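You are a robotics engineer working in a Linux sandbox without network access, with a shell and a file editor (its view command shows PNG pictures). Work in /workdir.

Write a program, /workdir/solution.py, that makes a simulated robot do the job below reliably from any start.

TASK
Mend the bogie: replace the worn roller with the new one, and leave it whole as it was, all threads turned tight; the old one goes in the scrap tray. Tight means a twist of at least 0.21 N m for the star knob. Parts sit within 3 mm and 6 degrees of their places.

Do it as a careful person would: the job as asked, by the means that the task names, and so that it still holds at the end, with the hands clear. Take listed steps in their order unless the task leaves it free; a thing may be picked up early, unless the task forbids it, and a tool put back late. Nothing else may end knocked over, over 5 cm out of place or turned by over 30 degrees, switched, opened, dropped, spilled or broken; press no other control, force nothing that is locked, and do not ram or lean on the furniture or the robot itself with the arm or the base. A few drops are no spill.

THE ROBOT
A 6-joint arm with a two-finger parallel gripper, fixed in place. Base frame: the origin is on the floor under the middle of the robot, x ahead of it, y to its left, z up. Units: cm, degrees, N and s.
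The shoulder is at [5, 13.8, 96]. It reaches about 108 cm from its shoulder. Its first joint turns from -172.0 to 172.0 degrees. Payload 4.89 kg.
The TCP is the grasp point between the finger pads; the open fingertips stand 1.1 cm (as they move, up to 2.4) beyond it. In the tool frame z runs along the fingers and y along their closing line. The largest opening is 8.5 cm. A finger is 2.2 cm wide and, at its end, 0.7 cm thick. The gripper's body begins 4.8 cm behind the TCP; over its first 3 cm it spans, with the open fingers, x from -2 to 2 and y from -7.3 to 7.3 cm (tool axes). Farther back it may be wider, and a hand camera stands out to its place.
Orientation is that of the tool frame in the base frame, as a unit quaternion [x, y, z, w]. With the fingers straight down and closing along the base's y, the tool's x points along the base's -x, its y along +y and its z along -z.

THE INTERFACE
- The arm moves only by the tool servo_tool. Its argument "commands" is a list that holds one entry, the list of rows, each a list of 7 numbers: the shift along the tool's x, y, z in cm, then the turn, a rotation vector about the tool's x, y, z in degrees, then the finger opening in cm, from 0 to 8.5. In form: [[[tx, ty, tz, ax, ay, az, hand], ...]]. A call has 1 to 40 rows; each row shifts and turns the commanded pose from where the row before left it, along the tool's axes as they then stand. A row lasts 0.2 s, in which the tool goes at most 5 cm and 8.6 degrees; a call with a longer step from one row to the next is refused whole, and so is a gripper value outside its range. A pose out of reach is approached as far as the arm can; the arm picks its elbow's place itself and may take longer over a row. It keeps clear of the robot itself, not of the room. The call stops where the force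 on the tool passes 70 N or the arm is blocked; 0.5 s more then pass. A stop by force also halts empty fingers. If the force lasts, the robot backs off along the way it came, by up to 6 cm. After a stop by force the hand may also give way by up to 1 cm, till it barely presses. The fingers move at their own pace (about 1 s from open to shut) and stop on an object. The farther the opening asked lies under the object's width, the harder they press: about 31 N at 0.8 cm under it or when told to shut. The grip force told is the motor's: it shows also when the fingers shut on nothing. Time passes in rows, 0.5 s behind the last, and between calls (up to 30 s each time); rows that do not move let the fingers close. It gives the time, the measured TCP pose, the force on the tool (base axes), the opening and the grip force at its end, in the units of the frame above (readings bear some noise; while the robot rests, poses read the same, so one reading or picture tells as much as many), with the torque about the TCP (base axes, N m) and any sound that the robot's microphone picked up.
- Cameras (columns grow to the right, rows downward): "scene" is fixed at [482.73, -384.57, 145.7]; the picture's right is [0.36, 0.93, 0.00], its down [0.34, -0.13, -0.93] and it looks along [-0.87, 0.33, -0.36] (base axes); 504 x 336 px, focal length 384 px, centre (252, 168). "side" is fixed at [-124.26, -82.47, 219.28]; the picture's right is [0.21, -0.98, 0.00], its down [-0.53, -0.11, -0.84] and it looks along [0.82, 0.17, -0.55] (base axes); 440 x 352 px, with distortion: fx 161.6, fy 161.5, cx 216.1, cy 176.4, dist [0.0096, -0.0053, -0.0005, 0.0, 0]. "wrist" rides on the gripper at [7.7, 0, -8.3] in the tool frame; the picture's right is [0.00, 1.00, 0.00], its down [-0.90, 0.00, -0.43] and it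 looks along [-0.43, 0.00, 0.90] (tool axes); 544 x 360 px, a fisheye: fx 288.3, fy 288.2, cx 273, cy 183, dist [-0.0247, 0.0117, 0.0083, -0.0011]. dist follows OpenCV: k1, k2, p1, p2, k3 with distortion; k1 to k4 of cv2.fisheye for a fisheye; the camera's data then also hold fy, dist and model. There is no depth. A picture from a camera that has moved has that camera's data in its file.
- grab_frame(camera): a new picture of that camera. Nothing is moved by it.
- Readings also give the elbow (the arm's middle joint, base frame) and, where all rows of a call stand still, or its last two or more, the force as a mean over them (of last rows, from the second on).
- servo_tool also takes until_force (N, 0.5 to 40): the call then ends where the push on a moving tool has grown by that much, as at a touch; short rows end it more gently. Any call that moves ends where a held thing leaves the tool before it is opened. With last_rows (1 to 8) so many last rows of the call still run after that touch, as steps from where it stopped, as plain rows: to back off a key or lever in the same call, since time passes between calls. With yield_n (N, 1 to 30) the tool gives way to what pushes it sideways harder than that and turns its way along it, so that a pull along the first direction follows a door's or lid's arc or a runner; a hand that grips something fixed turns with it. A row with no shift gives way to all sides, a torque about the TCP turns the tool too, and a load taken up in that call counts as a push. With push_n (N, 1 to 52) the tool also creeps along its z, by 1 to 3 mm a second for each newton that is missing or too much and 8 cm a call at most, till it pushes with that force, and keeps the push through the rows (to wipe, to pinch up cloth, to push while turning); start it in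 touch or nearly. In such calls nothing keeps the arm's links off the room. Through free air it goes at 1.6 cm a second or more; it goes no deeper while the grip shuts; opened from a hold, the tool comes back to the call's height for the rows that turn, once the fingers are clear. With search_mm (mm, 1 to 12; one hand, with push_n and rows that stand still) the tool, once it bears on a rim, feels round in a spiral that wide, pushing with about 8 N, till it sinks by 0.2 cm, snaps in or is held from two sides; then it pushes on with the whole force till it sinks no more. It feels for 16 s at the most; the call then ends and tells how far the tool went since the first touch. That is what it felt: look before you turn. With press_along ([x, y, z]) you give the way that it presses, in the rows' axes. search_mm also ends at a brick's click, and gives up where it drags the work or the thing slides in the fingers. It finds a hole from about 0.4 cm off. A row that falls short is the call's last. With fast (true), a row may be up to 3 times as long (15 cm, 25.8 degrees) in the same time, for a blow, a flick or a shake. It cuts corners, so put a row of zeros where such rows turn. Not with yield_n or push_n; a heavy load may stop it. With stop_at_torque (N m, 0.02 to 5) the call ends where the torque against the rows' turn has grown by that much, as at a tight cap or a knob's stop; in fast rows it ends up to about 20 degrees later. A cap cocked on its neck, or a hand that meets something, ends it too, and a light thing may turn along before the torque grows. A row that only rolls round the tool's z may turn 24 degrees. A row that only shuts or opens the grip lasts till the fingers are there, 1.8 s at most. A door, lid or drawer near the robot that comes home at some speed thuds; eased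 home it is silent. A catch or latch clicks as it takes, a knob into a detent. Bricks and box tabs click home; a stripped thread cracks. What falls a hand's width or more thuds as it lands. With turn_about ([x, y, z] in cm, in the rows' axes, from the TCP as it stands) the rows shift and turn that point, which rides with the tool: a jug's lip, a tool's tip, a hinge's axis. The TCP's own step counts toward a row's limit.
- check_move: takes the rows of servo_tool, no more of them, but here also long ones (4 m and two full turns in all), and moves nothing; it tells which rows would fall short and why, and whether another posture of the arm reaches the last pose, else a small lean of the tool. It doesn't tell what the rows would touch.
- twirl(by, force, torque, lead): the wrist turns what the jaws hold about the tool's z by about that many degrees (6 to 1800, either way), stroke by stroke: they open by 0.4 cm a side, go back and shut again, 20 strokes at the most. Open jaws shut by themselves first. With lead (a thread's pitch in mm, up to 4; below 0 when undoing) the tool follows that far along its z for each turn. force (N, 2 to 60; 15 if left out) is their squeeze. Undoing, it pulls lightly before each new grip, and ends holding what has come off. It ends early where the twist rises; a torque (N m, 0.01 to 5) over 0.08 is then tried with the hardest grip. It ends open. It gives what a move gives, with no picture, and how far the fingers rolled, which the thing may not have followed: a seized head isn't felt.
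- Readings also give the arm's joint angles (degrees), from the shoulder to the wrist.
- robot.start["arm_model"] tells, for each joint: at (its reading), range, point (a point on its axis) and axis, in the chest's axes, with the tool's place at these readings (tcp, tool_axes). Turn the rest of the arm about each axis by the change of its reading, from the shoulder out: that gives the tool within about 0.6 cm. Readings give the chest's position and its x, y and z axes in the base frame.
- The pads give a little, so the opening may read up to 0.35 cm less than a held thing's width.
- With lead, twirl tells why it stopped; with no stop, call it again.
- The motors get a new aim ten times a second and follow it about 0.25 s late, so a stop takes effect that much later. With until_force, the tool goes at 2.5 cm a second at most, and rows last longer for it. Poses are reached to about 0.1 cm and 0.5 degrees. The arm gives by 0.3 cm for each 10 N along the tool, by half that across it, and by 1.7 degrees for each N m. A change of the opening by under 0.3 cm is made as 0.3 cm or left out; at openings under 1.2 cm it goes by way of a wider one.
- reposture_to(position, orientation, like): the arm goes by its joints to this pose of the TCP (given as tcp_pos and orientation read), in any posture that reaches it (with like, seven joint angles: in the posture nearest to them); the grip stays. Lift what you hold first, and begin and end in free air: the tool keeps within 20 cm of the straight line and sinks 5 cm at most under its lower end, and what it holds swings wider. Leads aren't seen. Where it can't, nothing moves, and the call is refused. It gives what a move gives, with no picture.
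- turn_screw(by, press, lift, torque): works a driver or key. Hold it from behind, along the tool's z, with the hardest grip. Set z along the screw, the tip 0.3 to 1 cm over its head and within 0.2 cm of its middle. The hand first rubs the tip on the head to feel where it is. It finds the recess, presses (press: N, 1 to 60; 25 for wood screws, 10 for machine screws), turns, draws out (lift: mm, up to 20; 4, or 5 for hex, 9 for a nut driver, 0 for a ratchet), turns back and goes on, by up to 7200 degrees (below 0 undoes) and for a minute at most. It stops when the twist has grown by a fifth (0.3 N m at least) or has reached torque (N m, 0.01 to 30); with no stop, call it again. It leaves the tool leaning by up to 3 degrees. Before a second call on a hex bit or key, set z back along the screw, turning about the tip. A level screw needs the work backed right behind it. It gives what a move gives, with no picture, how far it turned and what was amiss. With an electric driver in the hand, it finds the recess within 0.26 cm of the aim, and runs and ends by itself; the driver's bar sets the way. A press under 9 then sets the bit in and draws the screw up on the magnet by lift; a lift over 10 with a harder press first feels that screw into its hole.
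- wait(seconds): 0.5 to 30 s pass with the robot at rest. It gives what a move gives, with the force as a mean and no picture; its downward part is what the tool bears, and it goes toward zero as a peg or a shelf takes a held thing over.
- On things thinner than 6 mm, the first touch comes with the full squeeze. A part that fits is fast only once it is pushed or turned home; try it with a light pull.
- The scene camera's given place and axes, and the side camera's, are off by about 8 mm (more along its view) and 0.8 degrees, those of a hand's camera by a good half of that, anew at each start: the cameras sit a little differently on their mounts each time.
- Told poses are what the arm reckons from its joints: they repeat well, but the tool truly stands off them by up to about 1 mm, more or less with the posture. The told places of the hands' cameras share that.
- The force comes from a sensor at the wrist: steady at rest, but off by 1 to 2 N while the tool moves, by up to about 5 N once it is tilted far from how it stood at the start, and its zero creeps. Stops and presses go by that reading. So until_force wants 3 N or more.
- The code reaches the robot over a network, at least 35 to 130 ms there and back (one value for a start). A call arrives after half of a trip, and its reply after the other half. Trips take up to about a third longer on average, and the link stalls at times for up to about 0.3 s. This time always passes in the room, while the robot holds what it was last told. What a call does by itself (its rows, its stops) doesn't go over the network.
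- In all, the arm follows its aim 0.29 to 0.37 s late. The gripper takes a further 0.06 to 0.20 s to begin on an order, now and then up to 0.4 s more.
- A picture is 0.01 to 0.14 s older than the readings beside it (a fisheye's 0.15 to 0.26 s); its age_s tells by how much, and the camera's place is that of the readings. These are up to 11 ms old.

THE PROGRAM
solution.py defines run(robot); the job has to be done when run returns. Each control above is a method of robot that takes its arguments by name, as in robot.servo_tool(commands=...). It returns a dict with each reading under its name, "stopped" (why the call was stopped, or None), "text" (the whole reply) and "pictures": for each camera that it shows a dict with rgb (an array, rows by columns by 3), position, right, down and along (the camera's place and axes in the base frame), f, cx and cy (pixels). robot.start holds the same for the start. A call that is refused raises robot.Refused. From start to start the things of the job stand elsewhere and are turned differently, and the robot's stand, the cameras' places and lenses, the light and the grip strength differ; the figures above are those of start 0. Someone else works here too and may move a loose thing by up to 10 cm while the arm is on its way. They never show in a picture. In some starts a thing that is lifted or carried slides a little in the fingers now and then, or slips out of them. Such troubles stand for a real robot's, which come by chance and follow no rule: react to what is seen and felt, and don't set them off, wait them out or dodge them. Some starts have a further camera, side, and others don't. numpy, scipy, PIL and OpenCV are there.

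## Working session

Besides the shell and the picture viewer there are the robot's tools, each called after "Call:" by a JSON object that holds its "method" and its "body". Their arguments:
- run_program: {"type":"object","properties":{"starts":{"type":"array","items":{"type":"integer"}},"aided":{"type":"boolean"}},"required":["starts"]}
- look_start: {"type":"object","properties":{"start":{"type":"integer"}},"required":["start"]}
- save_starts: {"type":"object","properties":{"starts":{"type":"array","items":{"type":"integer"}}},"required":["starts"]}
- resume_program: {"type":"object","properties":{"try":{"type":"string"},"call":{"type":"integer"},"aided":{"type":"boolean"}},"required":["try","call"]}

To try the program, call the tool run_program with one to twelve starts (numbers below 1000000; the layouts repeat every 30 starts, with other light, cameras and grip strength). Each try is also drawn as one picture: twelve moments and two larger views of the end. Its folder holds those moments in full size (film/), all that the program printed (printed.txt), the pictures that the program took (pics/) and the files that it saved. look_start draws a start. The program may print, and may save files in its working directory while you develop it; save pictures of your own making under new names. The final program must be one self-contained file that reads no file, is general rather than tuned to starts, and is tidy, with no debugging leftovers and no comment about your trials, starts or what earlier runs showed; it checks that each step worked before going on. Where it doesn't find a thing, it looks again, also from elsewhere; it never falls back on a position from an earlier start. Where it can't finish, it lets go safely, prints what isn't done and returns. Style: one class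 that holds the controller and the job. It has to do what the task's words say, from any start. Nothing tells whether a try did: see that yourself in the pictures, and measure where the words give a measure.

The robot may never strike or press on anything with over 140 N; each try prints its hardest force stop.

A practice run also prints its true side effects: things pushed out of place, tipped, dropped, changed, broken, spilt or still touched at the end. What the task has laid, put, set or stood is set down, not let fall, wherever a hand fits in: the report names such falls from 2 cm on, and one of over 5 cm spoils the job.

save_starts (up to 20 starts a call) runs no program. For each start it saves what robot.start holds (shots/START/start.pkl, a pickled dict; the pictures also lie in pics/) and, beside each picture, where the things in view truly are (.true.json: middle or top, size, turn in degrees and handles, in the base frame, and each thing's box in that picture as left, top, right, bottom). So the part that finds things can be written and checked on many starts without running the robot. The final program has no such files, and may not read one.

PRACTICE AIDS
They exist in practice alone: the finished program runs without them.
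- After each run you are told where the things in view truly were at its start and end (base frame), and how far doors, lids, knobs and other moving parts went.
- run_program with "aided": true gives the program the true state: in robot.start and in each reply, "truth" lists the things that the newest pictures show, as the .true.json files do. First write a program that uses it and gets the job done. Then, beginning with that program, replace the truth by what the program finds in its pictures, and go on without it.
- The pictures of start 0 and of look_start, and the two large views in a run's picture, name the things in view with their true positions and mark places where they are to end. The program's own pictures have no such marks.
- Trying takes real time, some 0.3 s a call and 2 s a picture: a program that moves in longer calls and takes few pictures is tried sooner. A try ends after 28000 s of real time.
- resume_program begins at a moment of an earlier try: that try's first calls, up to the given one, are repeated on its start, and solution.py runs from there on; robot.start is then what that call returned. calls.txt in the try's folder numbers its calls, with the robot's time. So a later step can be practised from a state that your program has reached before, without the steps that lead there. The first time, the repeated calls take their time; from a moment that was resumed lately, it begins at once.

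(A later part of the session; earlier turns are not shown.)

```bash
cd /workdir; cat > summ.py <<'E'
import json,pickle,glob,sys
for s in range(30):
    try: d=pickle.load(open(f'shots/{s}/start.pkl','rb'))
    except: continue
    seen={}
    for f in glob.glob(f'shots/{s}/pics/*.true.json'):
        for t in json.load(open(f))['things']:
            seen[(t['name'],tuple(t.get('centre',t.get('top'))))]=t
    print('==',s,'tcp',d['tcp_pos'],d['orientation'],'chest',d['chest position'],list(d['pictures']), d['pictures']['wrist']['f'], d['pictures']['wrist']['rgb'].shape, 'j',d['joint angles'])
    for k,t in sorted(seen.items()):
        print('   ',k[0],k[1],t['size'],t['yaw'],t.get('foot_top_z'), {a:b for a,b in t.items() if a not in('name','centre','top','size','yaw','foot_top_z','box','tilt')} or '')
E
python3 summ.py | head -330
```

```text
== 0 tcp [55.39, 17.14, 100.53] [0.0, 1.0, 0.0, 0.0] chest [0.01, -0.01, 96.01] ['scene', 'wrist', 'side'] 288.3 (360, 544, 3) j [4.3, 5.1, 0.0, 105.2, 110.3, 90.0, 4.3]
    bogie base (36.3, 66.5, 78.1) [20.0, 7.6, 8.2] 22.0 [74.0, 82.2] 
    bridge plate (36.3, 66.5, 80.9) [14.0, 3.6, 0.8] 22.0 [80.5, 81.3] 
    bronze spacer (32.0, 64.8, 75.7) [2.4, 2.4, 1.1] 22.0 [75.2, 76.3] 
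    bronze spacer (40.6, 68.2, 75.7) [2.4, 2.4, 1.1] 22.0 [75.2, 76.3] 
    bronze spacer (40.6, 68.2, 79.8) [2.4, 2.4, 1.1] 22.0 [79.3, 80.4] 
    roller (32.0, 64.8, 77.8) [5.5, 5.5, 3.0] 22.0 [76.3, 79.3] 
    scrap (65.0, 72.2, 74.4) [15.4, 11.4] 3.0 None 
    worn roller (40.6, 68.2, 77.8) [5.5, 5.5, 3.0] 22.0 [76.3, 79.3] 
== 1 tcp [-6.79, 48.07, 110.47] [-0.001, 1.0, 0.001, 0.001] chest [0.0, 0.0, 96.01] ['scene', 'wrist', 'side'] 288.3 (360, 544, 3) j [89.3, -1.5, 0.0, 97.1, 95.7, 90.1, 89.3]
    bogie base (26.2, 65.7, 78.1) [20.0, 7.6, 8.2] 1.0 [74.0, 82.2] 
    bridge plate (26.2, 65.7, 80.9) [14.0, 3.6, 0.8] 1.0 [80.5, 81.3] 
    roller (18.0, 55.2, 75.5) [5.5, 5.5, 3.0] 91.0 [74.0, 77.0] 
    roller (21.6, 65.6, 77.8) [5.5, 5.5, 3.0] 1.0 [76.3, 79.3] 
    scrap (65.0, 62.2, 74.4) [15.4, 11.4] 3.0 None 
    star knob (21.6, 65.6, 82.1) [3.3, 3.3, 1.6] 1.0 [81.3, 82.9] 
    star knob (30.8, 65.8, 82.1) [3.3, 3.3, 1.6] 1.0 [81.3, 82.9] 
    worn roller (30.8, 65.8, 77.8) [5.5, 5.5, 3.0] 1.0 [76.3, 79.3] 
== 2 tcp [47.91, 21.89, 106.93] [0.0, 1.0, 0.0, 0.001] chest [-0.01, 0.0, 96.02] ['scene', 'wrist', 'side'] 288.3 (360, 544, 3) j [11.1, -4.3, 0.0, 104.9, 100.7, 90.0, 11.1]
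    bogie base (46.6, 68.2, 78.1) [20.0, 7.6, 8.2] 32.0 [74.0, 82.2] 
    bridge plate (46.6, 68.2, 80.9) [14.0, 3.6, 0.8] 32.0 [80.5, 81.3] 
    bronze spacer (42.7, 65.8, 79.8) [2.4, 2.4, 1.1] 32.0 [79.3, 80.4] 
    roller (22.7, 70.4, 75.5) [5.5, 5.5, 3.0] 70.0 [74.0, 77.0] 
    roller (42.7, 65.8, 77.8) [5.5, 5.5, 3.0] 32.0 [76.3, 79.3] 
    scrap (70.0, 72.2, 74.4) [15.4, 11.4] 3.0 None 
    star knob (42.7, 65.8, 82.1) [3.3, 3.3, 1.6] 32.0 [81.3, 82.9] 
    star knob (50.4, 70.7, 82.1) [3.3, 3.3, 1.6] 32.0 [81.3, 82.9] 
    worn roller (50.4, 70.7, 77.8) [5.5, 5.5, 3.0] 32.0 [76.3, 79.3] 
== 3 tcp [52.68, 18.97, 108.04] [0.001, 1.0, 0.0, 0.0] chest [0.01, -0.01, 96.0] ['scene', 'wrist', 'side'] 288.3 (360, 544, 3) j [6.8, -0.2, 0.0, 99.3, 99.2, 90.0, 6.8]
    bogie base (41.6, 64.3, 78.1) [20.0, 7.6, 8.2] 14.0 [74.0, 82.2] 
    bridge plate (41.6, 64.3, 80.9) [14.0, 3.6, 0.8] 14.0 [80.5, 81.3] 
    bronze spacer (37.2, 63.2, 79.8) [2.4, 2.4, 1.1] 14.0 [79.3, 80.4] 
    bronze spacer (46.1, 65.4, 79.8) [2.4, 2.4, 1.1] 14.0 [79.3, 80.4] 
    roller (20.4, 50.9, 75.5) [5.5, 5.5, 3.0] 9.0 [74.0, 77.0] 
    roller (37.2, 63.2, 77.8) [5.5, 5.5, 3.0] 14.0 [76.3, 79.3] 
    scrap (65.0, 57.2, 74.4) [15.4, 11.4] 3.0 None 
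    star knob (37.2, 63.2, 82.1) [3.3, 3.3, 1.6] 14.0 [81.3, 82.9] 
    star knob (46.1, 65.4, 82.1) [3.3, 3.3, 1.6] 14.0 [81.3, 82.9] 
    worn roller (46.1, 65.4, 77.8) [5.5, 5.5, 3.0] 14.0 [76.3, 79.3] 
== 4 tcp [11.3, 52.22, 107.89] [0.0, 1.0, -0.001, 0.0] chest [-0.01, 0.0, 95.99] ['scene', 'wrist', 'side'] 288.3 (360, 544, 3) j [69.5, 2.8, 0.0, 96.5, 99.2, 90.0, 69.4]
    bogie base (33.6, 44.1, 78.1) [20.0, 7.6, 8.2] -29.0 [74.0, 82.2] 
    bridge plate (33.6, 44.1, 80.9) [14.0, 3.6, 0.8] -29.0 [80.5, 81.3] 
    leaflet (26.5, 86.4, 87.3) [42.0, 19.3, 26.5] 8.0 [74.0, 100.5] 
    roller (19.5, 60.5, 75.5) [5.5, 5.5, 3.0] -134.0 [74.0, 77.0] 
    roller (29.6, 46.3, 77.8) [5.5, 5.5, 3.0] -29.0 [76.3, 79.3] 
    scrap (60.0, 57.2, 74.4) [15.4, 11.4] 3.0 None 
    star knob (29.6, 46.3, 82.1) [3.3, 3.3, 1.6] -29.0 [81.3, 82.9] 
    star knob (37.6, 41.8, 82.1) [3.3, 3.3, 1.6] -29.0 [81.3, 82.9] 
    worn roller (37.6, 41.8, 77.8) [5.5, 5.5, 3.0] -29.0 [76.3, 79.3] 
== 5 tcp [-7.48, 46.21, 107.36] [0.001, 1.0, 0.002, 0.001] chest [0.0, -0.0, 96.0] ['scene', 'wrist', 'side'] 288.3 (360, 544, 3) j [90.2, -3.3, 0.0, 103.4, 100.3, 90.1, 90.2]
    bogie base (18.7, 50.2, 78.1) [20.0, 7.6, 8.2] -7.0 [74.0, 82.2] 
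    bridge plate (18.7, 50.2, 80.9) [14.0, 3.6, 0.8] -7.0 [80.5, 81.3] 
    roller (0.8, 53.7, 75.5) [5.5, 5.5, 3.0] 170.0 [74.0, 77.0] 
    roller (14.1, 50.8, 77.8) [5.5, 5.5, 3.0] -7.0 [76.3, 79.3] 
    scrap (55.0, 57.2, 74.4) [15.4, 11.4] 3.0 None 
    star knob (14.1, 50.8, 82.1) [3.3, 3.3, 1.6] -7.0 [81.3, 82.9] 
    star knob (23.2, 49.7, 82.1) [3.3, 3.3, 1.6] -7.0 [81.3, 82.9] 
    worn roller (23.2, 49.7, 77.8) [5.5, 5.5, 3.0] -7.0 [76.3, 79.3] 
== 6 tcp [4.82, 50.71, 103.71] [0.001, 1.0, 0.0, 0.0] chest [0.01, 0.01, 96.01] ['scene', 'wrist', 'side'] 288.3 (360, 544, 3) j [76.0, 1.6, 0.0, 104.1, 105.7, 90.0, 76.1]
    bogie base (18.9, 67.5, 78.1) [20.0, 7.6, 8.2] 27.0 [74.0, 82.2] 
    bridge plate (18.9, 67.5, 80.9) [14.0, 3.6, 0.8] 27.0 [80.5, 81.3] 
    roller (14.8, 65.5, 77.8) [5.5, 5.5, 3.0] 27.0 [76.3, 79.3] 
    roller (36.5, 65.7, 75.5) [5.5, 5.5, 3.0] 140.0 [74.0, 77.0] 
    scrap (60.0, 67.2, 74.4) [15.4, 11.4] 3.0 None 
    star knob (14.8, 65.5, 82.1) [3.3, 3.3, 1.6] 27.0 [81.3, 82.9] 
    star knob (23.0, 69.6, 82.1) [3.3, 3.3, 1.6] 27.0 [81.3, 82.9] 
    worn roller (23.0, 69.6, 77.8) [5.5, 5.5, 3.0] 27.0 [76.3, 79.3] 
== 7 tcp [37.13, 34.17, 100.63] [0.001, 1.0, 0.0, 0.0] chest [0.02, -0.02, 95.99] ['scene', 'wrist', 'side'] 288.3 (360, 544, 3) j [30.8, -3.4, 0.0, 113.8, 110.4, 90.0, 30.9]
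    bogie base (40.8, 55.4, 78.1) [20.0, 7.6, 8.2] -49.0 [74.0, 82.2] 
    bridge plate (40.8, 55.4, 80.9) [14.0, 3.6, 0.8] -49.0 [80.5, 81.3] 
    roller (19.7, 63.3, 75.5) [5.5, 5.5, 3.0] 128.0 [74.0, 77.0] 
    roller (37.7, 58.8, 77.8) [5.5, 5.5, 3.0] -49.0 [76.3, 79.3] 
    scrap (60.0, 62.2, 74.4) [15.4, 11.4] 3.0 None 
    scrap tray (60.0, 62.2, 75.6) [16.0, 12.0, 3.2] 3.0 [74.0, 77.2] 
    star knob (37.7, 58.8, 82.1) [3.3, 3.3, 1.6] -49.0 [81.3, 82.9] 
    star knob (43.8, 51.9, 82.1) [3.3, 3.3, 1.6] -49.0 [81.3, 82.9] 
    worn roller (43.8, 51.9, 77.8) [5.5, 5.5, 3.0] -49.0 [76.3, 79.3] 
== 8 tcp [6.7, 48.37, 105.41] [-0.001, 1.0, -0.001, -0.002] chest [0.01, -0.0, 96.01] ['scene', 'wrist', 'side'] 288.3 (360, 544, 3) j [73.0, -2.3, 0.0, 105.3, 102.9, 89.9, 72.9]
    bogie base (3.7, 72.3, 78.1) [20.0, 7.6, 8.2] -39.0 [74.0, 82.2] 
    bridge plate (3.7, 72.3, 80.9) [14.0, 3.6, 0.8] -39.0 [80.5, 81.3] 
    roller (0.2, 75.2, 77.8) [5.5, 5.5, 3.0] -39.0 [76.3, 79.3] 
    roller (46.5, 59.2, 75.5) [5.5, 5.5, 3.0] 173.0 [74.0, 77.0] 
    scrap (60.0, 72.2, 74.4) [15.4, 11.4] 3.0 None 
    star knob (0.2, 75.2, 82.1) [3.3, 3.3, 1.6] -39.0 [81.3, 82.9] 
    star knob (7.3, 69.3, 82.1) [3.3, 3.3, 1.6] -39.0 [81.3, 82.9] 
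    worn roller (7.3, 69.3, 77.8) [5.5, 5.5, 3.0] -39.0 [76.3, 79.3] 
== 9 tcp [47.07, 33.99, 109.77] [0.0, 1.0, 0.0, 0.0] chest [0.02, 0.0, 95.99] ['scene', 'wrist', 'side'] 288.3 (360, 544, 3) j [25.1, 3.6, 0.0, 93.0, 96.6, 90.0, 25.1]
    bogie base (34.8, 62.0, 78.1) [20.0, 7.6, 8.2] 5.0 [74.0, 82.2] 
    bridge plate (34.8, 62.0, 80.9) [14.0, 3.6, 0.8] 5.0 [80.5, 81.3] 
    roller (2.3, 68.6, 75.5) [5.5, 5.5, 3.0] 35.0 [74.0, 77.0] 
    roller (30.2, 61.7, 77.8) [5.5, 5.5, 3.0] 5.0 [76.3, 79.3] 
    scrap (60.0, 67.2, 74.4) [15.4, 11.4] 3.0 None 
    star knob (30.2, 61.7, 82.1) [3.3, 3.3, 1.6] 5.0 [81.3, 82.9] 
    star knob (39.4, 62.4, 82.1) [3.3, 3.3, 1.6] 5.0 [81.3, 82.9] 
    worn roller (39.4, 62.4, 77.8) [5.5, 5.5, 3.0] 5.0 [76.3, 79.3] 
== 10 tcp [20.67, 58.02, 109.67] [0.001, 1.0, 0.0, -0.001] chest [0.0, -0.01, 95.98] ['scene', 'wrist', 'side'] 288.3 (360, 544, 3) j [62.9, 12.7, 0.0, 82.6, 95.2, 89.9, 62.9]
    bogie base (48.0, 60.3, 78.1) [20.0, 7.6, 8.2] -58.0 [74.0, 82.2] 
    bridge plate (48.0, 60.3, 80.9) [14.0, 3.6, 0.8] -58.0 [80.5, 81.3] 
    roller (15.1, 65.7, 75.5) [5.5, 5.5, 3.0] -178.0 [74.0, 77.0] 
    roller (45.6, 64.2, 77.8) [5.5, 5.5, 3.0] -58.0 [76.3, 79.3] 
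    scrap (70.0, 62.2, 74.4) [15.4, 11.4] 3.0 None 
    star knob (45.6, 64.2, 82.1) [3.3, 3.3, 1.6] -58.0 [81.3, 82.9] 
    star knob (50.4, 56.4, 82.1) [3.3, 3.3, 1.6] -58.0 [81.3, 82.9] 
    worn roller (50.4, 56.4, 77.8) [5.5, 5.5, 3.0] -58.0 [76.3, 79.3] 
== 11 tcp [24.9, 55.8, 105.11] [0.0, 1.0, 0.0, 0.0] chest [-0.01, -0.01, 96.0] ['scene', 'wrist', 'side'] 288.3 (360, 544, 3) j [58.2, 12.3, 0.0, 89.8, 102.1, 90.0, 58.2]
    bogie base (48.6, 57.3, 78.1) [20.0, 7.6, 8.2] -77.0 [74.0, 82.2] 
    bridge plate (48.6, 57.3, 80.9) [14.0, 3.6, 0.8] -77.0 [80.5, 81.3] 
    leaflet (42.8, 85.9, 87.3) [42.0, 19.3, 26.5] -10.0 [74.0, 100.5] 
    roller (29.4, 64.1, 75.5) [5.5, 5.5, 3.0] 74.0 [74.0, 77.0] 
    roller (47.6, 61.8, 77.8) [5.5, 5.5, 3.0] -77.0 [76.3, 79.3] 
    scrap (70.0, 57.2, 74.4) [15.4, 11.4] 3.0 None 
    star knob (47.6, 61.8, 82.1) [3.3, 3.3, 1.6] -77.0 [81.3, 82.9] 
    star knob (49.6, 52.8, 82.1) [3.3, 3.3, 1.6] -77.0 [81.3, 82.9] 
    worn roller (49.6, 52.8, 77.8) [5.5, 5.5, 3.0] -77.0 [76.3, 79.3] 
== 12 tcp [45.84, 35.93, 103.73] [0.0, 1.0, 0.0, 0.0] chest [-0.01, 0.01, 96.01] ['scene', 'wrist', 'side'] 288.3 (360, 544, 3) j [27.6, 5.6, 0.0, 99.7, 105.3, 90.0, 27.6]
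    bogie base (30.7, 53.9, 78.1) [20.0, 7.6, 8.2] -29.0 [74.0, 82.2] 
    bridge plate (30.7, 53.9, 80.9) [14.0, 3.6, 0.8] -29.0 [80.5, 81.3] 
    roller (9.2, 51.3, 75.5) [5.5, 5.5, 3.0] -78.0 [74.0, 77.0] 
    roller (26.6, 56.2, 77.8) [5.5, 5.5, 3.0] -29.0 [76.3, 79.3] 
    scrap (65.0, 57.2, 74.4) [15.4, 11.4] 3.0 None 
    scrap tray (65.0, 57.2, 75.6) [16.0, 12.0, 3.2] 3.0 [74.0, 77.2] 
    star knob (26.6, 56.2, 82.1) [3.3, 3.3, 1.6] -29.0 [81.3, 82.9] 
    star knob (34.7, 51.7, 82.1) [3.3, 3.3, 1.6] -29.0 [81.3, 82.9] 
    worn roller (34.7, 51.7, 77.8) [5.5, 5.5, 3.0] -29.0 [76.3, 79.3] 
== 13 tcp [34.51, 26.24, 110.17] [0.001, 1.0, 0.0, 0.001] chest [0.01, 0.01, 95.99] ['scene', 'wrist', 'side'] 288.3 (360, 544, 3) j [22.4, -17.6, 0.0, 110.7, 93.2, 90.0, 22.5]
    bogie base (27.5, 73.1, 78.1) [20.0, 7.6, 8.2] -11.0 [74.0, 82.2] 
    bridge plate (27.5, 73.1, 80.9) [14.0, 3.6, 0.8] -11.0 [80.5, 81.3] 
    bronze spacer (23.0, 74.0, 79.8) [2.4, 2.4, 1.1] -11.0 [79.3, 80.4] 
    bronze spacer (32.0, 72.3, 79.8) [2.4, 2.4, 1.1] -11.0 [79.3, 80.4] 
    roller (1.1, 58.4, 75.5) [5.5, 5.5, 3.0] -6.0 [74.0, 77.0] 
    roller (23.0, 74.0, 77.8) [5.5, 5.5, 3.0] -11.0 [76.3, 79.3] 
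    scrap (55.0, 67.2, 74.4) [15.4, 11.4] 3.0 None 
    star knob (23.0, 74.0, 82.1) [3.3, 3.3, 1.6] -11.0 [81.3, 82.9] 
    star knob (32.0, 72.3, 82.1) [3.3, 3.3, 1.6] -11.0 [81.3, 82.9] 
    worn roller (32.0, 72.3, 77.8) [5.5, 5.5, 3.0] -11.0 [76.3, 79.3] 
== 14 tcp [15.19, 41.77, 104.55] [0.0, 1.0, 0.0, 0.0] chest [-0.0, -0.03, 96.0] ['scene', 'wrist', 'side'] 288.3 (360, 544, 3) j [59.4, -10.2, 0.0, 113.6, 103.4, 90.0, 59.4]
    bogie base (37.3, 48.4, 78.1) [20.0, 7.6, 8.2] 16.0 [74.0, 82.2] 
    bridge plate (37.3, 48.4, 80.9) [14.0, 3.6, 0.8] 16.0 [80.5, 81.3] 
    roller (32.9, 47.2, 77.8) [5.5, 5.5, 3.0] 16.0 [76.3, 79.3] 
    roller (43.8, 72.5, 75.5) [5.5, 5.5, 3.0] -47.0 [74.0, 77.0] 
    scrap (70.0, 57.2, 74.4) [15.4, 11.4] 3.0 None 
    star knob (32.9, 47.2, 82.1) [3.3, 3.3, 1.6] 16.0 [81.3, 82.9] 
    star knob (41.8, 49.6, 82.1) [3.3, 3.3, 1.6] 16.0 [81.3, 82.9] 
    worn roller (41.8, 49.6, 77.8) [5.5, 5.5, 3.0] 16.0 [76.3, 79.3] 
== 15 tcp [38.04, 32.62, 110.24] [0.001, 1.0, 0.001, 0.0] chest [0.01, -0.01, 95.99] ['scene', 'wrist', 'side'] 288.3 (360, 544, 3) j [28.4, -7.2, 0.0, 102.7, 95.6, 89.9, 28.5]
    bogie base (37.8, 70.2, 78.1) [20.0, 7.6, 8.2] 60.0 [74.0, 82.2] 
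    bridge plate (37.8, 70.2, 80.9) [14.0, 3.6, 0.8] 60.0 [80.5, 81.3] 
    roller (15.6, 52.9, 75.5) [5.5, 5.5, 3.0] 41.0 [74.0, 77.0] 
    roller (35.5, 66.2, 77.8) [5.5, 5.5, 3.0] 60.0 [76.3, 79.3] 
    scrap (70.0, 72.2, 74.4) [15.4, 11.4] 3.0 None 
    star knob (35.5, 66.2, 82.1) [3.3, 3.3, 1.6] 60.0 [81.3, 82.9] 
    star knob (40.1, 74.2, 82.1) [3.3, 3.3, 1.6] 60.0 [81.3, 82.9] 
    worn roller (40.1, 74.2, 77.8) [5.5, 5.5, 3.0] 60.0 [76.3, 79.3] 
== 16 tcp [29.74, 35.77, 99.81] [0.001, 1.0, 0.001, 0.0] chest [-0.01, 0.02, 96.01] ['scene', 'wrist', 'side'] 288.3 (360, 544, 3) j [38.2, -7.9, 0.0, 119.0, 111.1, 89.9, 38.3]
    bogie base (48.8, 69.2, 78.1) [20.0, 7.6, 8.2] 28.0 [74.0, 82.2] 
    bridge plate (48.8, 69.2, 80.9) [14.0, 3.6, 0.8] 28.0 [80.5, 81.3] 
    roller (39.4, 55.8, 75.5) [5.5, 5.5, 3.0] 60.0 [74.0, 77.0] 
    roller (44.8, 67.1, 77.8) [5.5, 5.5, 3.0] 28.0 [76.3, 79.3] 
    scrap (70.0, 62.2, 74.4) [15.4, 11.4] 3.0 None 
    star knob (44.8, 67.1, 82.1) [3.3, 3.3, 1.6] 28.0 [81.3, 82.9] 
    star knob (52.9, 71.4, 82.1) [3.3, 3.3, 1.6] 28.0 [81.3, 82.9] 
    worn roller (52.9, 71.4, 77.8) [5.5, 5.5, 3.0] 28.0 [76.3, 79.3] 
== 17 tcp [2.89, 60.79, 103.53] [0.0, 1.0, 0.0, 0.0] chest [-0.01, -0.02, 96.0] ['scene', 'wrist', 'side'] 288.3 (360, 544, 3) j [80.2, 15.4, 0.0, 88.2, 103.6, 90.0, 80.2]
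    bogie base (27.8, 64.8, 78.1) [20.0, 7.6, 8.2] -46.0 [74.0, 82.2] 
    bridge plate (27.8, 64.8, 80.9) [14.0, 3.6, 0.8] -46.0 [80.5, 81.3] 
    leaflet (13.5, 94.2, 87.3) [42.0, 19.3, 26.5] 6.0 [74.0, 100.5] 
    roller (5.1, 68.9, 75.5) [5.5, 5.5, 3.0] -28.0 [74.0, 77.0] 
    roller (24.6, 68.1, 77.8) [5.5, 5.5, 3.0] -46.0 [76.3, 79.3] 
    scrap (55.0, 67.2, 74.4) [15.4, 11.4] 3.0 None 
    star knob (24.6, 68.1, 82.1) [3.3, 3.3, 1.6] -46.0 [81.3, 82.9] 
    star knob (31.0, 61.5, 82.1) [3.3, 3.3, 1.6] -46.0 [81.3, 82.9] 
    worn roller (31.0, 61.5, 77.8) [5.5, 5.5, 3.0] -46.0 [76.3, 79.3] 
== 18 tcp [35.5, 47.68, 103.05] [0.0, 1.0, 0.0, 0.0] chest [0.0, -0.0, 96.0] ['scene', 'wrist', 'side'] 288.3 (360, 544, 3) j [44.4, 9.1, 0.0, 96.7, 105.9, 90.0, 44.4]
    bogie base (26.2, 44.4, 78.1) [20.0, 7.6, 8.2] -22.0 [74.0, 82.2] 
    bridge plate (26.2, 44.4, 80.9) [14.0, 3.6, 0.8] -22.0 [80.5, 81.3] 
    leaflet (34.3, 84.1, 87.3) [42.0, 19.3, 26.5] -15.0 [74.0, 100.5] 
    roller (7.8, 60.3, 75.5) [5.5, 5.5, 3.0] 44.0 [74.0, 77.0] 
    roller (22.0, 46.1, 77.8) [5.5, 5.5, 3.0] -22.0 [76.3, 79.3] 
    scrap (60.0, 57.2, 74.4) [15.4, 11.4] 3.0 None 
    scrap tray (60.0, 57.2, 75.6) [16.0, 12.0, 3.2] 3.0 [74.0, 77.2] 
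    star knob (22.0, 46.1, 82.1) [3.3, 3.3, 1.6] -22.0 [81.3, 82.9] 
    star knob (30.5, 42.7, 82.1) [3.3, 3.3, 1.6] -22.0 [81.3, 82.9] 
    worn roller (30.5, 42.7, 77.8) [5.5, 5.5, 3.0] -22.0 [76.3, 79.3] 
== 19 tcp [55.86, 3.53, 104.21] [0.001, 1.0, -0.001, 0.0] chest [0.01, 0.01, 96.01] ['scene', 'wrist', 'side'] 288.3 (360, 544, 3) j [-11.5, 0.4, 0.0, 104.5, 104.9, 90.1, -11.4]
    bogie base (49.2, 48.1, 78.1) [20.0, 7.6, 8.2] 7.0 [74.0, 82.2] 
    bridge plate (49.2, 48.1, 80.9) [14.0, 3.6, 0.8] 7.0 [80.5, 81.3] 
    bronze spacer (44.6, 47.5, 79.8) [2.4, 2.4, 1.1] 7.0 [79.3, 80.4] 
    bronze spacer (53.8, 48.6, 79.8) [2.4, 2.4, 1.1] 7.0 [79.3, 80.4] 
    roller (44.6, 47.5, 77.8) [5.5, 5.5, 3.0] 7.0 [76.3, 79.3] 
    scrap (70.0, 57.2, 74.4) [15.4, 11.4] 3.0 None 
    star knob (44.6, 47.5, 82.1) [3.3, 3.3, 1.6] 7.0 [81.3, 82.9] 
    star knob (53.8, 48.6, 82.1) [3.3, 3.3, 1.6] 7.0 [81.3, 82.9] 
    worn roller (53.8, 48.6, 77.8) [5.5, 5.5, 3.0] 7.0 [76.3, 79.3] 
== 20 tcp [7.72, 56.16, 102.45] [0.0, 1.0, 0.001, 0.0] chest [-0.03, -0.01, 96.0] ['scene', 'wrist', 'side'] 288.3 (360, 544, 3) j [74.5, 9.5, 0.0, 97.3, 106.8, 90.0, 74.5]
    bogie base (47.0, 55.0, 78.1) [20.0, 7.6, 8.2] 51.0 [74.0, 82.2] 
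    bridge plate (47.0, 55.0, 80.9) [14.0, 3.6, 0.8] 51.0 [80.5, 81.3] 
    roller (20.5, 60.8, 75.5) [5.5, 5.5, 3.0] -38.0 [74.0, 77.0] 
    roller (44.1, 51.4, 77.8) [5.5, 5.5, 3.0] 51.0 [76.3, 79.3] 
    star knob (44.1, 51.4, 82.1) [3.3, 3.3, 1.6] 51.0 [81.3, 82.9] 
    star knob (49.9, 58.6, 82.1) [3.3, 3.3, 1.6] 51.0 [81.3, 82.9] 
    worn roller (49.9, 58.6, 77.8) [5.5, 5.5, 3.0] 51.0 [76.3, 79.3] 
== 21 tcp [17.57, 47.53, 103.9] [0.0, 1.0, 0.0, 0.0] chest [0.0, 0.0, 96.01] ['scene', 'wrist', 'side'] 288.3 (360, 544, 3) j [60.5, -1.0, 0.0, 106.4, 105.4, 90.0, 60.5]
    bogie base (47.1, 62.6, 78.1) [20.0, 7.6, 8.2] 18.0 [74.0, 82.2] 
    bridge plate (47.1, 62.6, 80.9) [14.0, 3.6, 0.8] 18.0 [80.5, 81.3] 
    roller (19.4, 53.5, 75.5) [5.5, 5.5, 3.0] -72.0 [74.0, 77.0] 
    roller (42.7, 61.2, 77.8) [5.5, 5.5, 3.0] 18.0 [76.3, 79.3] 
    scrap (70.0, 62.2, 74.4) [15.4, 11.4] 3.0 None 
    star knob (42.7, 61.2, 82.1) [3.3, 3.3, 1.6] 18.0 [81.3, 82.9] 
    star knob (51.4, 64.0, 82.1) [3.3, 3.3, 1.6] 18.0 [81.3, 82.9] 
    worn roller (51.4, 64.0, 77.8) [5.5, 5.5, 3.0] 18.0 [76.3, 79.3] 
== 22 tcp [-3.96, 51.41, 103.89] [0.0, 1.0, 0.0, 0.001] chest [-0.0, -0.0, 95.98] ['scene', 'wrist', 'side'] 288.3 (360, 544, 3) j [86.2, 3.8, 0.0, 101.5, 105.3, 90.1, 86.2]
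    bogie base (43.3, 73.8, 78.1) [20.0, 7.6, 8.2] -39.0 [74.0, 82.2] 
    bridge plate (43.3, 73.8, 80.9) [14.0, 3.6, 0.8] -39.0 [80.5, 81.3] 
    roller (39.7, 76.7, 77.8) [5.5, 5.5, 3.0] -39.0 [76.3, 79.3] 
    roller (46.9, 48.0, 75.5) [5.5, 5.5, 3.0] -82.0 [74.0, 77.0] 
    scrap (70.0, 67.2, 74.4) [15.4, 11.4] 3.0 None 
    star knob (39.7, 76.7, 82.1) [3.3, 3.3, 1.6] -39.0 [81.3, 82.9] 
    star knob (46.9, 70.8, 82.1) [3.3, 3.3, 1.6] -39.0 [81.3, 82.9] 
    worn roller (46.9, 70.8, 77.8) [5.5, 5.5, 3.0] -39.0 [76.3, 79.3] 
== 23 tcp [41.16, 32.43, 103.12] [-0.001, 1.0, 0.0, -0.001] chest [-0.01, 0.01, 96.01] ['scene', 'wrist', 'side'] 288.3 (360, 544, 3) j [26.4, -2.2, 0.0, 108.7, 106.4, 89.9, 26.3]
    bogie base (26.0, 42.1, 78.1) [20.0, 7.6, 8.2] 27.0 [74.0, 82.2] 
    bridge plate (26.0, 42.1, 80.9) [14.0, 3.6, 0.8] 27.0 [80.5, 81.3] 
    roller (7.2, 71.1, 75.5) [5.5, 5.5, 3.0] -128.0 [74.0, 77.0] 
    roller (21.9, 40.0, 77.8) [5.5, 5.5, 3.0] 27.0 [76.3, 79.3] 
    scrap (53.1, 54.9, 74.4) [15.4, 11.4] -65.0 None 
    scrap tray (53.1, 54.9, 75.6) [16.0, 12.0, 3.2] -65.0 [74.0, 77.2] 
    star knob (21.9, 40.0, 82.1) [3.3, 3.3, 1.6] 27.0 [81.3, 82.9] 
    star knob (30.1, 44.2, 82.1) [3.3, 3.3, 1.6] 27.0 [81.3, 82.9] 
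    worn roller (30.1, 44.2, 77.8) [5.5, 5.5, 3.0] 27.0 [76.3, 79.3] 
== 24 tcp [30.76, 42.25, 109.27] [0.0, 1.0, 0.0, 0.0] chest [0.0, 0.0, 96.0] ['scene', 'wrist', 'side'] 288.3 (360, 544, 3) j [43.8, -2.4, 0.0, 99.7, 97.3, 90.0, 43.8]
    bogie base (25.0, 64.7, 78.1) [20.0, 7.6, 8.2] -8.0 [74.0, 82.2] 
    bridge plate (25.0, 64.7, 80.9) [14.0, 3.6, 0.8] -8.0 [80.5, 81.3] 
    roller (12.3, 50.8, 75.5) [5.5, 5.5, 3.0] -175.0 [74.0, 77.0] 
    roller (20.5, 65.4, 77.8) [5.5, 5.5, 3.0] -8.0 [76.3, 79.3] 
    scrap (60.0, 62.2, 74.4) [15.4, 11.4] 3.0 None 
    star knob (20.5, 65.4, 82.1) [3.3, 3.3, 1.6] -8.0 [81.3, 82.9] 
    star knob (29.6, 64.1, 82.1) [3.3, 3.3, 1.6] -8.0 [81.3, 82.9] 
    worn roller (29.6, 64.1, 77.8) [5.5, 5.5, 3.0] -8.0 [76.3, 79.3] 
== 25 tcp [53.56, 16.47, 102.95] [-0.001, 1.0, 0.002, -0.001] chest [0.0, -0.01, 95.98] ['scene', 'wrist', 'side'] 288.3 (360, 544, 3) j [3.6, 1.4, 0.0, 105.4, 106.7, 89.8, 3.5]
    bogie base (49.9, 62.1, 78.1) [20.0, 7.6, 8.2] -33.0 [74.0, 82.2] 
    bridge plate (49.9, 62.1, 80.9) [14.0, 3.6, 0.8] -33.0 [80.5, 81.3] 
    bronze spacer (46.1, 64.7, 79.8) [2.4, 2.4, 1.1] -33.0 [79.3, 80.4] 
    bronze spacer (53.8, 59.6, 79.8) [2.4, 2.4, 1.1] -33.0 [79.3, 80.4] 
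    roller (31.8, 62.3, 75.5) [5.5, 5.5, 3.0] -73.0 [74.0, 77.0] 
    roller (46.1, 64.7, 77.8) [5.5, 5.5, 3.0] -33.0 [76.3, 79.3] 
    scrap (75.0, 57.2, 74.4) [15.4, 11.4] 3.0 None 
    star knob (46.1, 64.7, 82.1) [3.3, 3.3, 1.6] -33.0 [81.3, 82.9] 
    star knob (53.8, 59.6, 82.1) [3.3, 3.3, 1.6] -33.0 [81.3, 82.9] 
    worn roller (53.8, 59.6, 77.8) [5.5, 5.5, 3.0] -33.0 [76.3, 79.3] 
== 26 tcp [1.03, 58.04, 101.87] [0.001, 1.0, 0.0, 0.0] chest [-0.0, -0.02, 95.99] ['scene', 'wrist', 'side'] 288.3 (360, 544, 3) j [81.6, 12.5, 0.0, 94.5, 107.0, 90.0, 81.7]
    bogie base (19.4, 53.0, 78.1) [20.0, 7.6, 8.2] -21.0 [74.0, 82.2] 
    bridge plate (19.4, 53.0, 80.9) [14.0, 3.6, 0.8] -21.0 [80.5, 81.3] 
    roller (15.1, 54.6, 77.8) [5.5, 5.5, 3.0] -21.0 [76.3, 79.3] 
    roller (16.3, 74.8, 75.5) [5.5, 5.5, 3.0] -142.0 [74.0, 77.0] 
    scrap (33.3, 76.8, 74.4) [15.4, 11.4] 177.0 None 
    star knob (15.1, 54.6, 82.1) [3.3, 3.3, 1.6] -21.0 [81.3, 82.9] 
    star knob (23.7, 51.3, 82.1) [3.3, 3.3, 1.6] -21.0 [81.3, 82.9] 
    worn roller (23.7, 51.3, 77.8) [5.5, 5.5, 3.0] -21.0 [76.3, 79.3] 
== 27 tcp [20.69, 52.2, 104.35] [0.0, 1.0, 0.0, 0.0] chest [0.02, 0.01, 96.0] ['scene', 'wrist', 'side'] 288.3 (360, 544, 3) j [60.0, 6.2, 0.0, 98.1, 104.3, 90.0, 60.0]
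    bogie base (42.6, 36.3, 78.1) [20.0, 7.6, 8.2] 46.0 [74.0, 82.2] 
    bridge plate (42.6, 36.3, 80.9) [14.0, 3.6, 0.8] 46.0 [80.5, 81.3] 
    leaflet (40.2, 82.0, 87.3) [42.0, 19.3, 26.5] -3.0 [74.0, 100.5] 
    roller (21.4, 44.4, 75.5) [5.5, 5.5, 3.0] -101.0 [74.0, 77.0] 
    roller (39.4, 33.0, 77.8) [5.5, 5.5, 3.0] 46.0 [76.3, 79.3] 
    scrap (70.0, 57.2, 74.4) [15.4, 11.4] 3.0 None 
    star knob (45.8, 39.6, 82.1) [3.3, 3.3, 1.6] 46.0 [81.3, 82.9] 
    worn roller (45.8, 39.6, 77.8) [5.5, 5.5, 3.0] 46.0 [76.3, 79.3] 
== 28 tcp [36.22, 28.64, 99.82] [0.0, 1.0, 0.0, -0.001] chest [0.01, 0.0, 96.01] ['scene', 'wrist', 'side'] 288.3 (360, 544, 3) j [24.7, -9.8, 0.0, 120.5, 110.6, 89.9, 24.6]
    bogie base (38.3, 58.4, 78.1) [20.0, 7.6, 8.2] 34.0 [74.0, 82.2] 
    bridge plate (38.3, 58.4, 80.9) [14.0, 3.6, 0.8] 34.0 [80.5, 81.3] 
    roller (9.0, 70.1, 75.5) [5.5, 5.5, 3.0] 157.0 [74.0, 77.0] 
    roller (34.4, 55.8, 77.8) [5.5, 5.5, 3.0] 34.0 [76.3, 79.3] 
    star knob (34.4, 55.8, 82.1) [3.3, 3.3, 1.6] 34.0 [81.3, 82.9] 
    star knob (42.1, 60.9, 82.1) [3.3, 3.3, 1.6] 34.0 [81.3, 82.9] 
    worn roller (42.1, 60.9, 77.8) [5.5, 5.5, 3.0] 34.0 [76.3, 79.3] 
== 29 tcp [54.32, 23.91, 109.48] [0.0, 1.0, 0.0, 0.0] chest [-0.01, -0.0, 96.01] ['scene', 'wrist', 'side'] 288.3 (360, 544, 3) j [11.9, 4.4, 0.0, 92.4, 96.9, 90.0, 11.9]
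    bogie base (23.6, 64.5, 78.1) [20.0, 7.6, 8.2] -54.0 [74.0, 82.2] 
    bridge plate (23.6, 64.5, 80.9) [14.0, 3.6, 0.8] -54.0 [80.5, 81.3] 
    roller (20.9, 68.2, 77.8) [5.5, 5.5, 3.0] -54.0 [76.3, 79.3] 
    roller (46.8, 59.8, 75.5) [5.5, 5.5, 3.0] 43.0 [74.0, 77.0] 
    scrap (65.0, 62.2, 74.4) [15.4, 11.4] 3.0 None 
    star knob (20.9, 68.2, 82.1) [3.3, 3.3, 1.6] -54.0 [81.3, 82.9] 
    star knob (26.3, 60.8, 82.1) [3.3, 3.3, 1.6] -54.0 [81.3, 82.9] 
    worn roller (26.3, 60.8, 77.8) [5.5, 5.5, 3.0] -54.0 [76.3, 79.3] 
```

```bash
cd /workdir; cat > lib_explore.py <<'E'
import numpy as np, pickle
from scipy.spatial.transform import Rotation as Rot
def down(yaw, tilt=0):
    # yaw: heading of tool -x (the way the camera looks); tilt: extra pitch forward
    R=Rot.from_euler('z',yaw,degrees=True)*Rot.from_euler('y',-tilt,degrees=True)*Rot.from_quat([0,1,0,0])
    return R
class Arm:
    def __init__(s,robot):
        s.r=robot; s.last=robot.start; s.p=np.array(s.last['tcp_pos']); s.R=Rot.from_quat(s.last['orientation']); s.g=8.5; s.n=0
    def rows(s,p,R,g,step=4.5,astep=8):
        p=np.array(p,float)
        rv=(s.R.inv()*R).as_rotvec()
        n=int(max(1,np.ceil(np.linalg.norm(p-s.p)/step),np.ceil(np.degrees(np.linalg.norm(rv))/astep)))
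        out=[]
        for i in range(n):
            Ri=s.R*Rot.from_rotvec(rv*i/n)
            out.append([*map(float,Ri.inv().apply((p-s.p)/n)),*map(float,np.degrees(rv)/n),float(g)])
        return out
    def sync(s):
        s.p=np.array(s.last['tcp_pos']); s.R=Rot.from_quat(s.last['orientation'])
    def move(s,p,R=None,g=None,step=4.5,astep=8,**kw):
        R=s.R if R is None else R; g=s.g if g is None else g
        rows=s.rows(p,R,g,step,astep)
        for i in range(0,len(rows),40):
            s.last=s.r.servo_tool(commands=[rows[i:i+40]],**kw)
            if s.last['stopped']: break
        s.g=g
        s.p=np.array(p,float); s.R=R
        if s.last['stopped']: s.sync()
        s.show('move',p)
        return s.last
    def show(s,*a):
        l=s.last
        print(*[np.round(x,2) if isinstance(x,np.ndarray) else x for x in a],'| t',l['time'],'p',l['tcp_pos'],'q',l['orientation'],'F',l['contact_force'],'T',l['torque'],'gap',l['finger_gap'],'gf',l['gripper_force'],'stop',l['stopped'],'pics',list(l.get('pictures',{})))
    def snap(s,name):
        o=s.r.grab_frame(camera='wrist')
        pickle.dump(o,open(f'{name}.pkl','wb'))
        return o
E
cat lib_explore.py > solution.py; cat >> solution.py <<'E'
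def run(robot):
    a=Arm(robot)
    print(robot.start['truth'])
    B=np.array([33.6,44.1,78.1]); 
    a.move([30,45,110],down(90)); print(a.last['text']); o=a.snap('a0'); print(o['text'], o.keys())
    a.move([28,62,100],down(98,45)); a.snap('leaf1')
    a.move([20,66,100],down(98,35)); a.snap('leaf2')
    a.move([36,68,100],down(98,35)); a.snap('leaf3')
    a.move([33,44,100],down(61)); a.snap('b0')
    d=np.array([np.cos(np.radians(61)),np.sin(np.radians(61)),0])
    a.move(B-d*3+[0,0,11],down(61)); a.snap('b1')
    a.move(B-d*8+[0,0,7],down(61,30)); a.snap('b2')
    a.move(B-d*8+[0,0,5],down(61,45)); a.snap('b3')
    a.move([30,45,100],down(61))
    a.move([18,58,84],down(61)); a.snap('r1')
    a.move([30,45,100],down(61))
    a.move([56,52,92],down(61)); a.snap('t1')
E
```

```text
(no output)
```

Call:
{"method": "run_program", "body": {"starts": [4], "aided": true}}

```text
start 4: the program ran to its end; ended at 24 s after 22 calls; force stops 0; side effects: none; picture: runs/004_start4/film.png
truly, at the start (base frame, cm): bogie base middle [33.6, 44.1, 78.1], turned -29.0 degrees; roller middle [29.6, 46.3, 77.8], turned -29.0 degrees; roller middle [19.5, 60.5, 75.5], turned -134.0 degrees; bridge plate middle [33.6, 44.1, 80.9], turned -29.0 degrees; star knob middle [29.6, 46.3, 82.1], turned -29.0 degrees; star knob middle [37.6, 41.8, 82.1], turned -29.0 degrees; worn roller middle [37.6, 41.8, 77.8], turned -29.0 degrees; scrap top [60.0, 57.2, 74.4], turned 3.0 degrees; leaflet middle [26.5, 86.4, 87.3], turned 8.0 degrees
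truly, at the end (base frame, cm): bogie base middle [33.6, 44.1, 78.1], turned -29.0 degrees; roller middle [29.6, 46.3, 77.8], turned -29.0 degrees; roller middle [19.5, 60.5, 75.5], turned -134.0 degrees; bridge plate middle [33.6, 44.1, 80.9], turned -29.0 degrees; star knob middle [29.6, 46.3, 82.1], turned -29.0 degrees; star knob middle [37.6, 41.8, 82.1], turned -29.0 degrees; worn roller middle [37.6, 41.8, 77.8], turned -29.0 degrees; scrap top [60.0, 57.2, 74.4], turned 3.0 degrees; scrap tray middle [60.0, 57.2, 75.6], turned 3.0 degrees; work gloves middle [80.0, 84.9, 75.3], turned -14.0 degrees
': [26.5, 86.4, 87.3], 'size': [42.0, 19.3, 26.5], 'yaw': 8.0, 'tilt': 0, 'foot_top_z': [74.0, 100.5]}]
move [30, 45, 110] | t 3.2 p [30.0, 45.03, 110.01] q [-0.707, 0.707, 0.003, 0.0] F [0.0, 0.1, 0.0] T [-0.04, 0.0, 0.0] gap 8.52 gf 0.1 stop None pics []
time: 3.2
tcp_pos: [30.0, 45.03, 110.01]
orientation: [-0.707, 0.707, 0.003, 0.0]
contact_force: [0.0, 0.1, 0.0]
torque: [-0.04, 0.0, 0.0]
finger_gap: 8.52
gripper_force: 0.1
joint angles: [46.6, 0.3, 0.0, 96.0, 96.3, 89.7, -43.4]
elbow: [5.61, 0.59, 138.51]
joints allow a turn about the tool's z of: [210.0, -130.0]
chest position: [-0.01, 0.0, 95.99]
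chest axes: [[1.0, 0.0, 0.0], [0.0, 1.0, 0.0], [0.0, 0.0, 1.0]]
taken dict_keys(['stopped', 'text', 'taken', 'truth', 'pictures'])
move [28, 62, 100] | t 5.4 p [27.96, 62.02, 100.05] q [0.698, -0.607, -0.286, -0.25] F [0.3, 0.5, 1.4] T [-0.28, 0.0, -0.02] gap 8.52 gf 0.1 stop None pics []
move [20, 66, 100] | t 6.7 p [20.01, 66.01, 99.95] q [0.72, -0.625, -0.227, -0.199] F [0.2, 0.7, 1.3] T [-0.25, 0.01, -0.01] gap 8.52 gf 0.1 stop None pics []
move [36, 68, 100] | t 8.5 p [36.01, 67.98, 100.02] q [0.721, -0.624, -0.228, -0.198] F [0.1, 0.7, 0.8] T [-0.22, -0.03, -0.06] gap 8.52 gf 0.0 stop None pics []
move [33, 44, 100] | t 10.9 p [32.95, 44.02, 100.01] q [-0.508, 0.861, 0.003, 0.004] F [0.1, 0.1, 0.2] T [-0.05, 0.04, 0.0] gap 8.52 gf 0.0 stop None pics []
move [32.15 41.48 89.1 ] | t 12.4 p [32.12, 41.54, 89.06] q [-0.509, 0.861, 0.001, 0.0] F [0.2, 0.5, 0.1] T [-0.11, 0.02, 0.0] gap 8.52 gf 0.1 stop None pics []
move [29.72 37.1  85.1 ] | t 14.2 p [29.67, 37.2, 85.1] q [-0.491, 0.831, 0.133, 0.223] F [0.1, 1.9, 1.2] T [-0.36, 0.06, -0.1] gap 8.52 gf 0.1 stop None pics []
move [29.72 37.1  83.1 ] | t 15.6 p [29.67, 37.13, 83.08] q [-0.468, 0.797, 0.193, 0.329] F [0.0, 2.4, 1.3] T [-0.4, 0.04, -0.17] gap 8.52 gf 0.0 stop None pics []
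move [30, 45, 100] | t 17.7 p [29.97, 45.01, 100.01] q [-0.507, 0.862, 0.002, 0.003] F [0.5, 0.0, -0.3] T [-0.03, 0.04, 0.0] gap 8.52 gf 0.1 stop None pics []
move [18, 58, 84] | t 19.7 p [17.98, 58.08, 83.94] q [-0.507, 0.862, -0.001, 0.001] F [0.2, 0.1, 0.1] T [0.0, 0.03, 0.0] gap 8.52 gf 0.1 stop None pics []
move [30, 45, 100] | t 21.9 p [29.92, 45.03, 99.93] q [-0.507, 0.862, 0.003, 0.001] F [-0.1, -0.2, 0.0] T [0.02, -0.01, 0.0] gap 8.52 gf 0.1 stop None pics []
move [56, 52, 92] | t 24.1 p [55.98, 52.11, 91.96] q [-0.508, 0.862, 0.001, -0.001] F [-0.2, 0.2, 0.2] T [-0.05, -0.06, 0.01] gap 8.52 gf 0.1 stop None pics []
```

```bash
cd /workdir; ls -R runs/004_start4 | head -70; cat runs/004_start4/calls.txt; python3 -c "
import cv2,glob
for f in sorted(glob.glob('runs/004_start4/pics/*wrist.png')):
    im=cv2.imread(f); cv2.imwrite('pics/'+f.split('/')[-1][:3]+'.png',cv2.resize(im,None,fx=2.5,fy=2.5,interpolation=cv2.INTER_CUBIC))
"; ls pics
```

```text
runs/004_start4:
a0.pkl
b0.pkl
b1.pkl
b2.pkl
b3.pkl
calls.txt
film
film.png
leaf1.pkl
leaf2.pkl
leaf3.pkl
pics
printed.txt
r1.pkl
solution.py
t1.pkl

runs/004_start4/film:
00_0s.png
01_0s.png
02_5s.png
03_5s.png
04_11s.png
05_11s.png
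06_18s.png
07_18s.png
08_24s.png
09_24s.png
10_24s.png
11_24s.png

runs/004_start4/pics:
000_scene.json
000_scene.png
000_side.json
000_side.png
000_wrist.json
000_wrist.png
002_wrist.json
002_wrist.png
005_wrist.json
005_wrist.png
007_wrist.json
007_wrist.png
009_wrist.json
009_wrist.png
012_wrist.json
012_wrist.png
014_wrist.json
014_wrist.png
016_wrist.json
016_wrist.png
018_wrist.json
018_wrist.png
022_wrist.json
022_wrist.png
026_wrist.json
026_wrist.png
1 3.2 s servo_tool
2 3.3 s grab_frame
3 5.4 s servo_tool
4 5.5 s grab_frame
5 6.7 s servo_tool
6 6.9 s grab_frame
7 8.5 s servo_tool
8 8.6 s grab_frame
9 10.9 s servo_tool
10 11.0 s grab_frame
11 12.4 s servo_tool
12 12.6 s grab_frame
13 14.2 s servo_tool
14 14.3 s grab_frame
15 15.6 s servo_tool
16 15.7 s grab_frame
17 17.7 s servo_tool
18 19.7 s servo_tool
19 19.9 s grab_frame
20 21.9 s servo_tool
21 24.1 s servo_tool
22 24.2 s grab_frame
000.png
002.png
005.png
007.png
009.png
012.png
014.png
016.png
018.png
022.png
026.png
```

View /workdir/runs/004_start4/film.png

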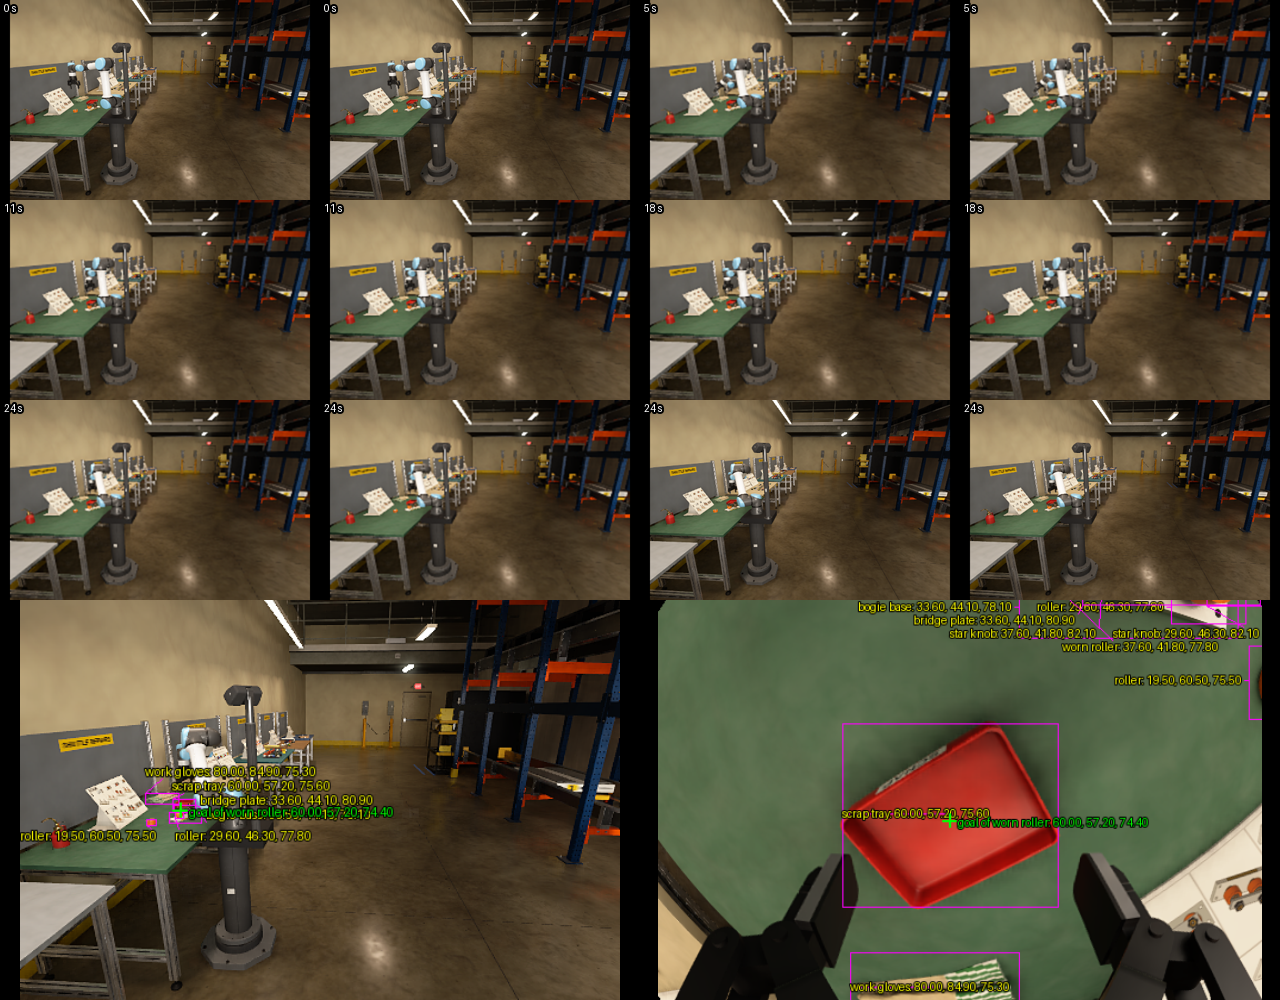

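```bash
cd /workdir; python3 -c "
import cv2,glob,pickle
for n in 'a0 leaf1 leaf2 leaf3 b0 b1 b2 b3 r1 t1'.split():
    im=pickle.load(open(f'runs/004_start4/{n}.pkl','rb'))['pictures']['wrist']['rgb'][::-1,::-1,::-1]
    cv2.imwrite(f'pics/{n}.png',cv2.resize(im,None,fx=2.5,fy=2.5,interpolation=cv2.INTER_CUBIC))
"; rm pics/0*.png
```

```text
(no output)
```

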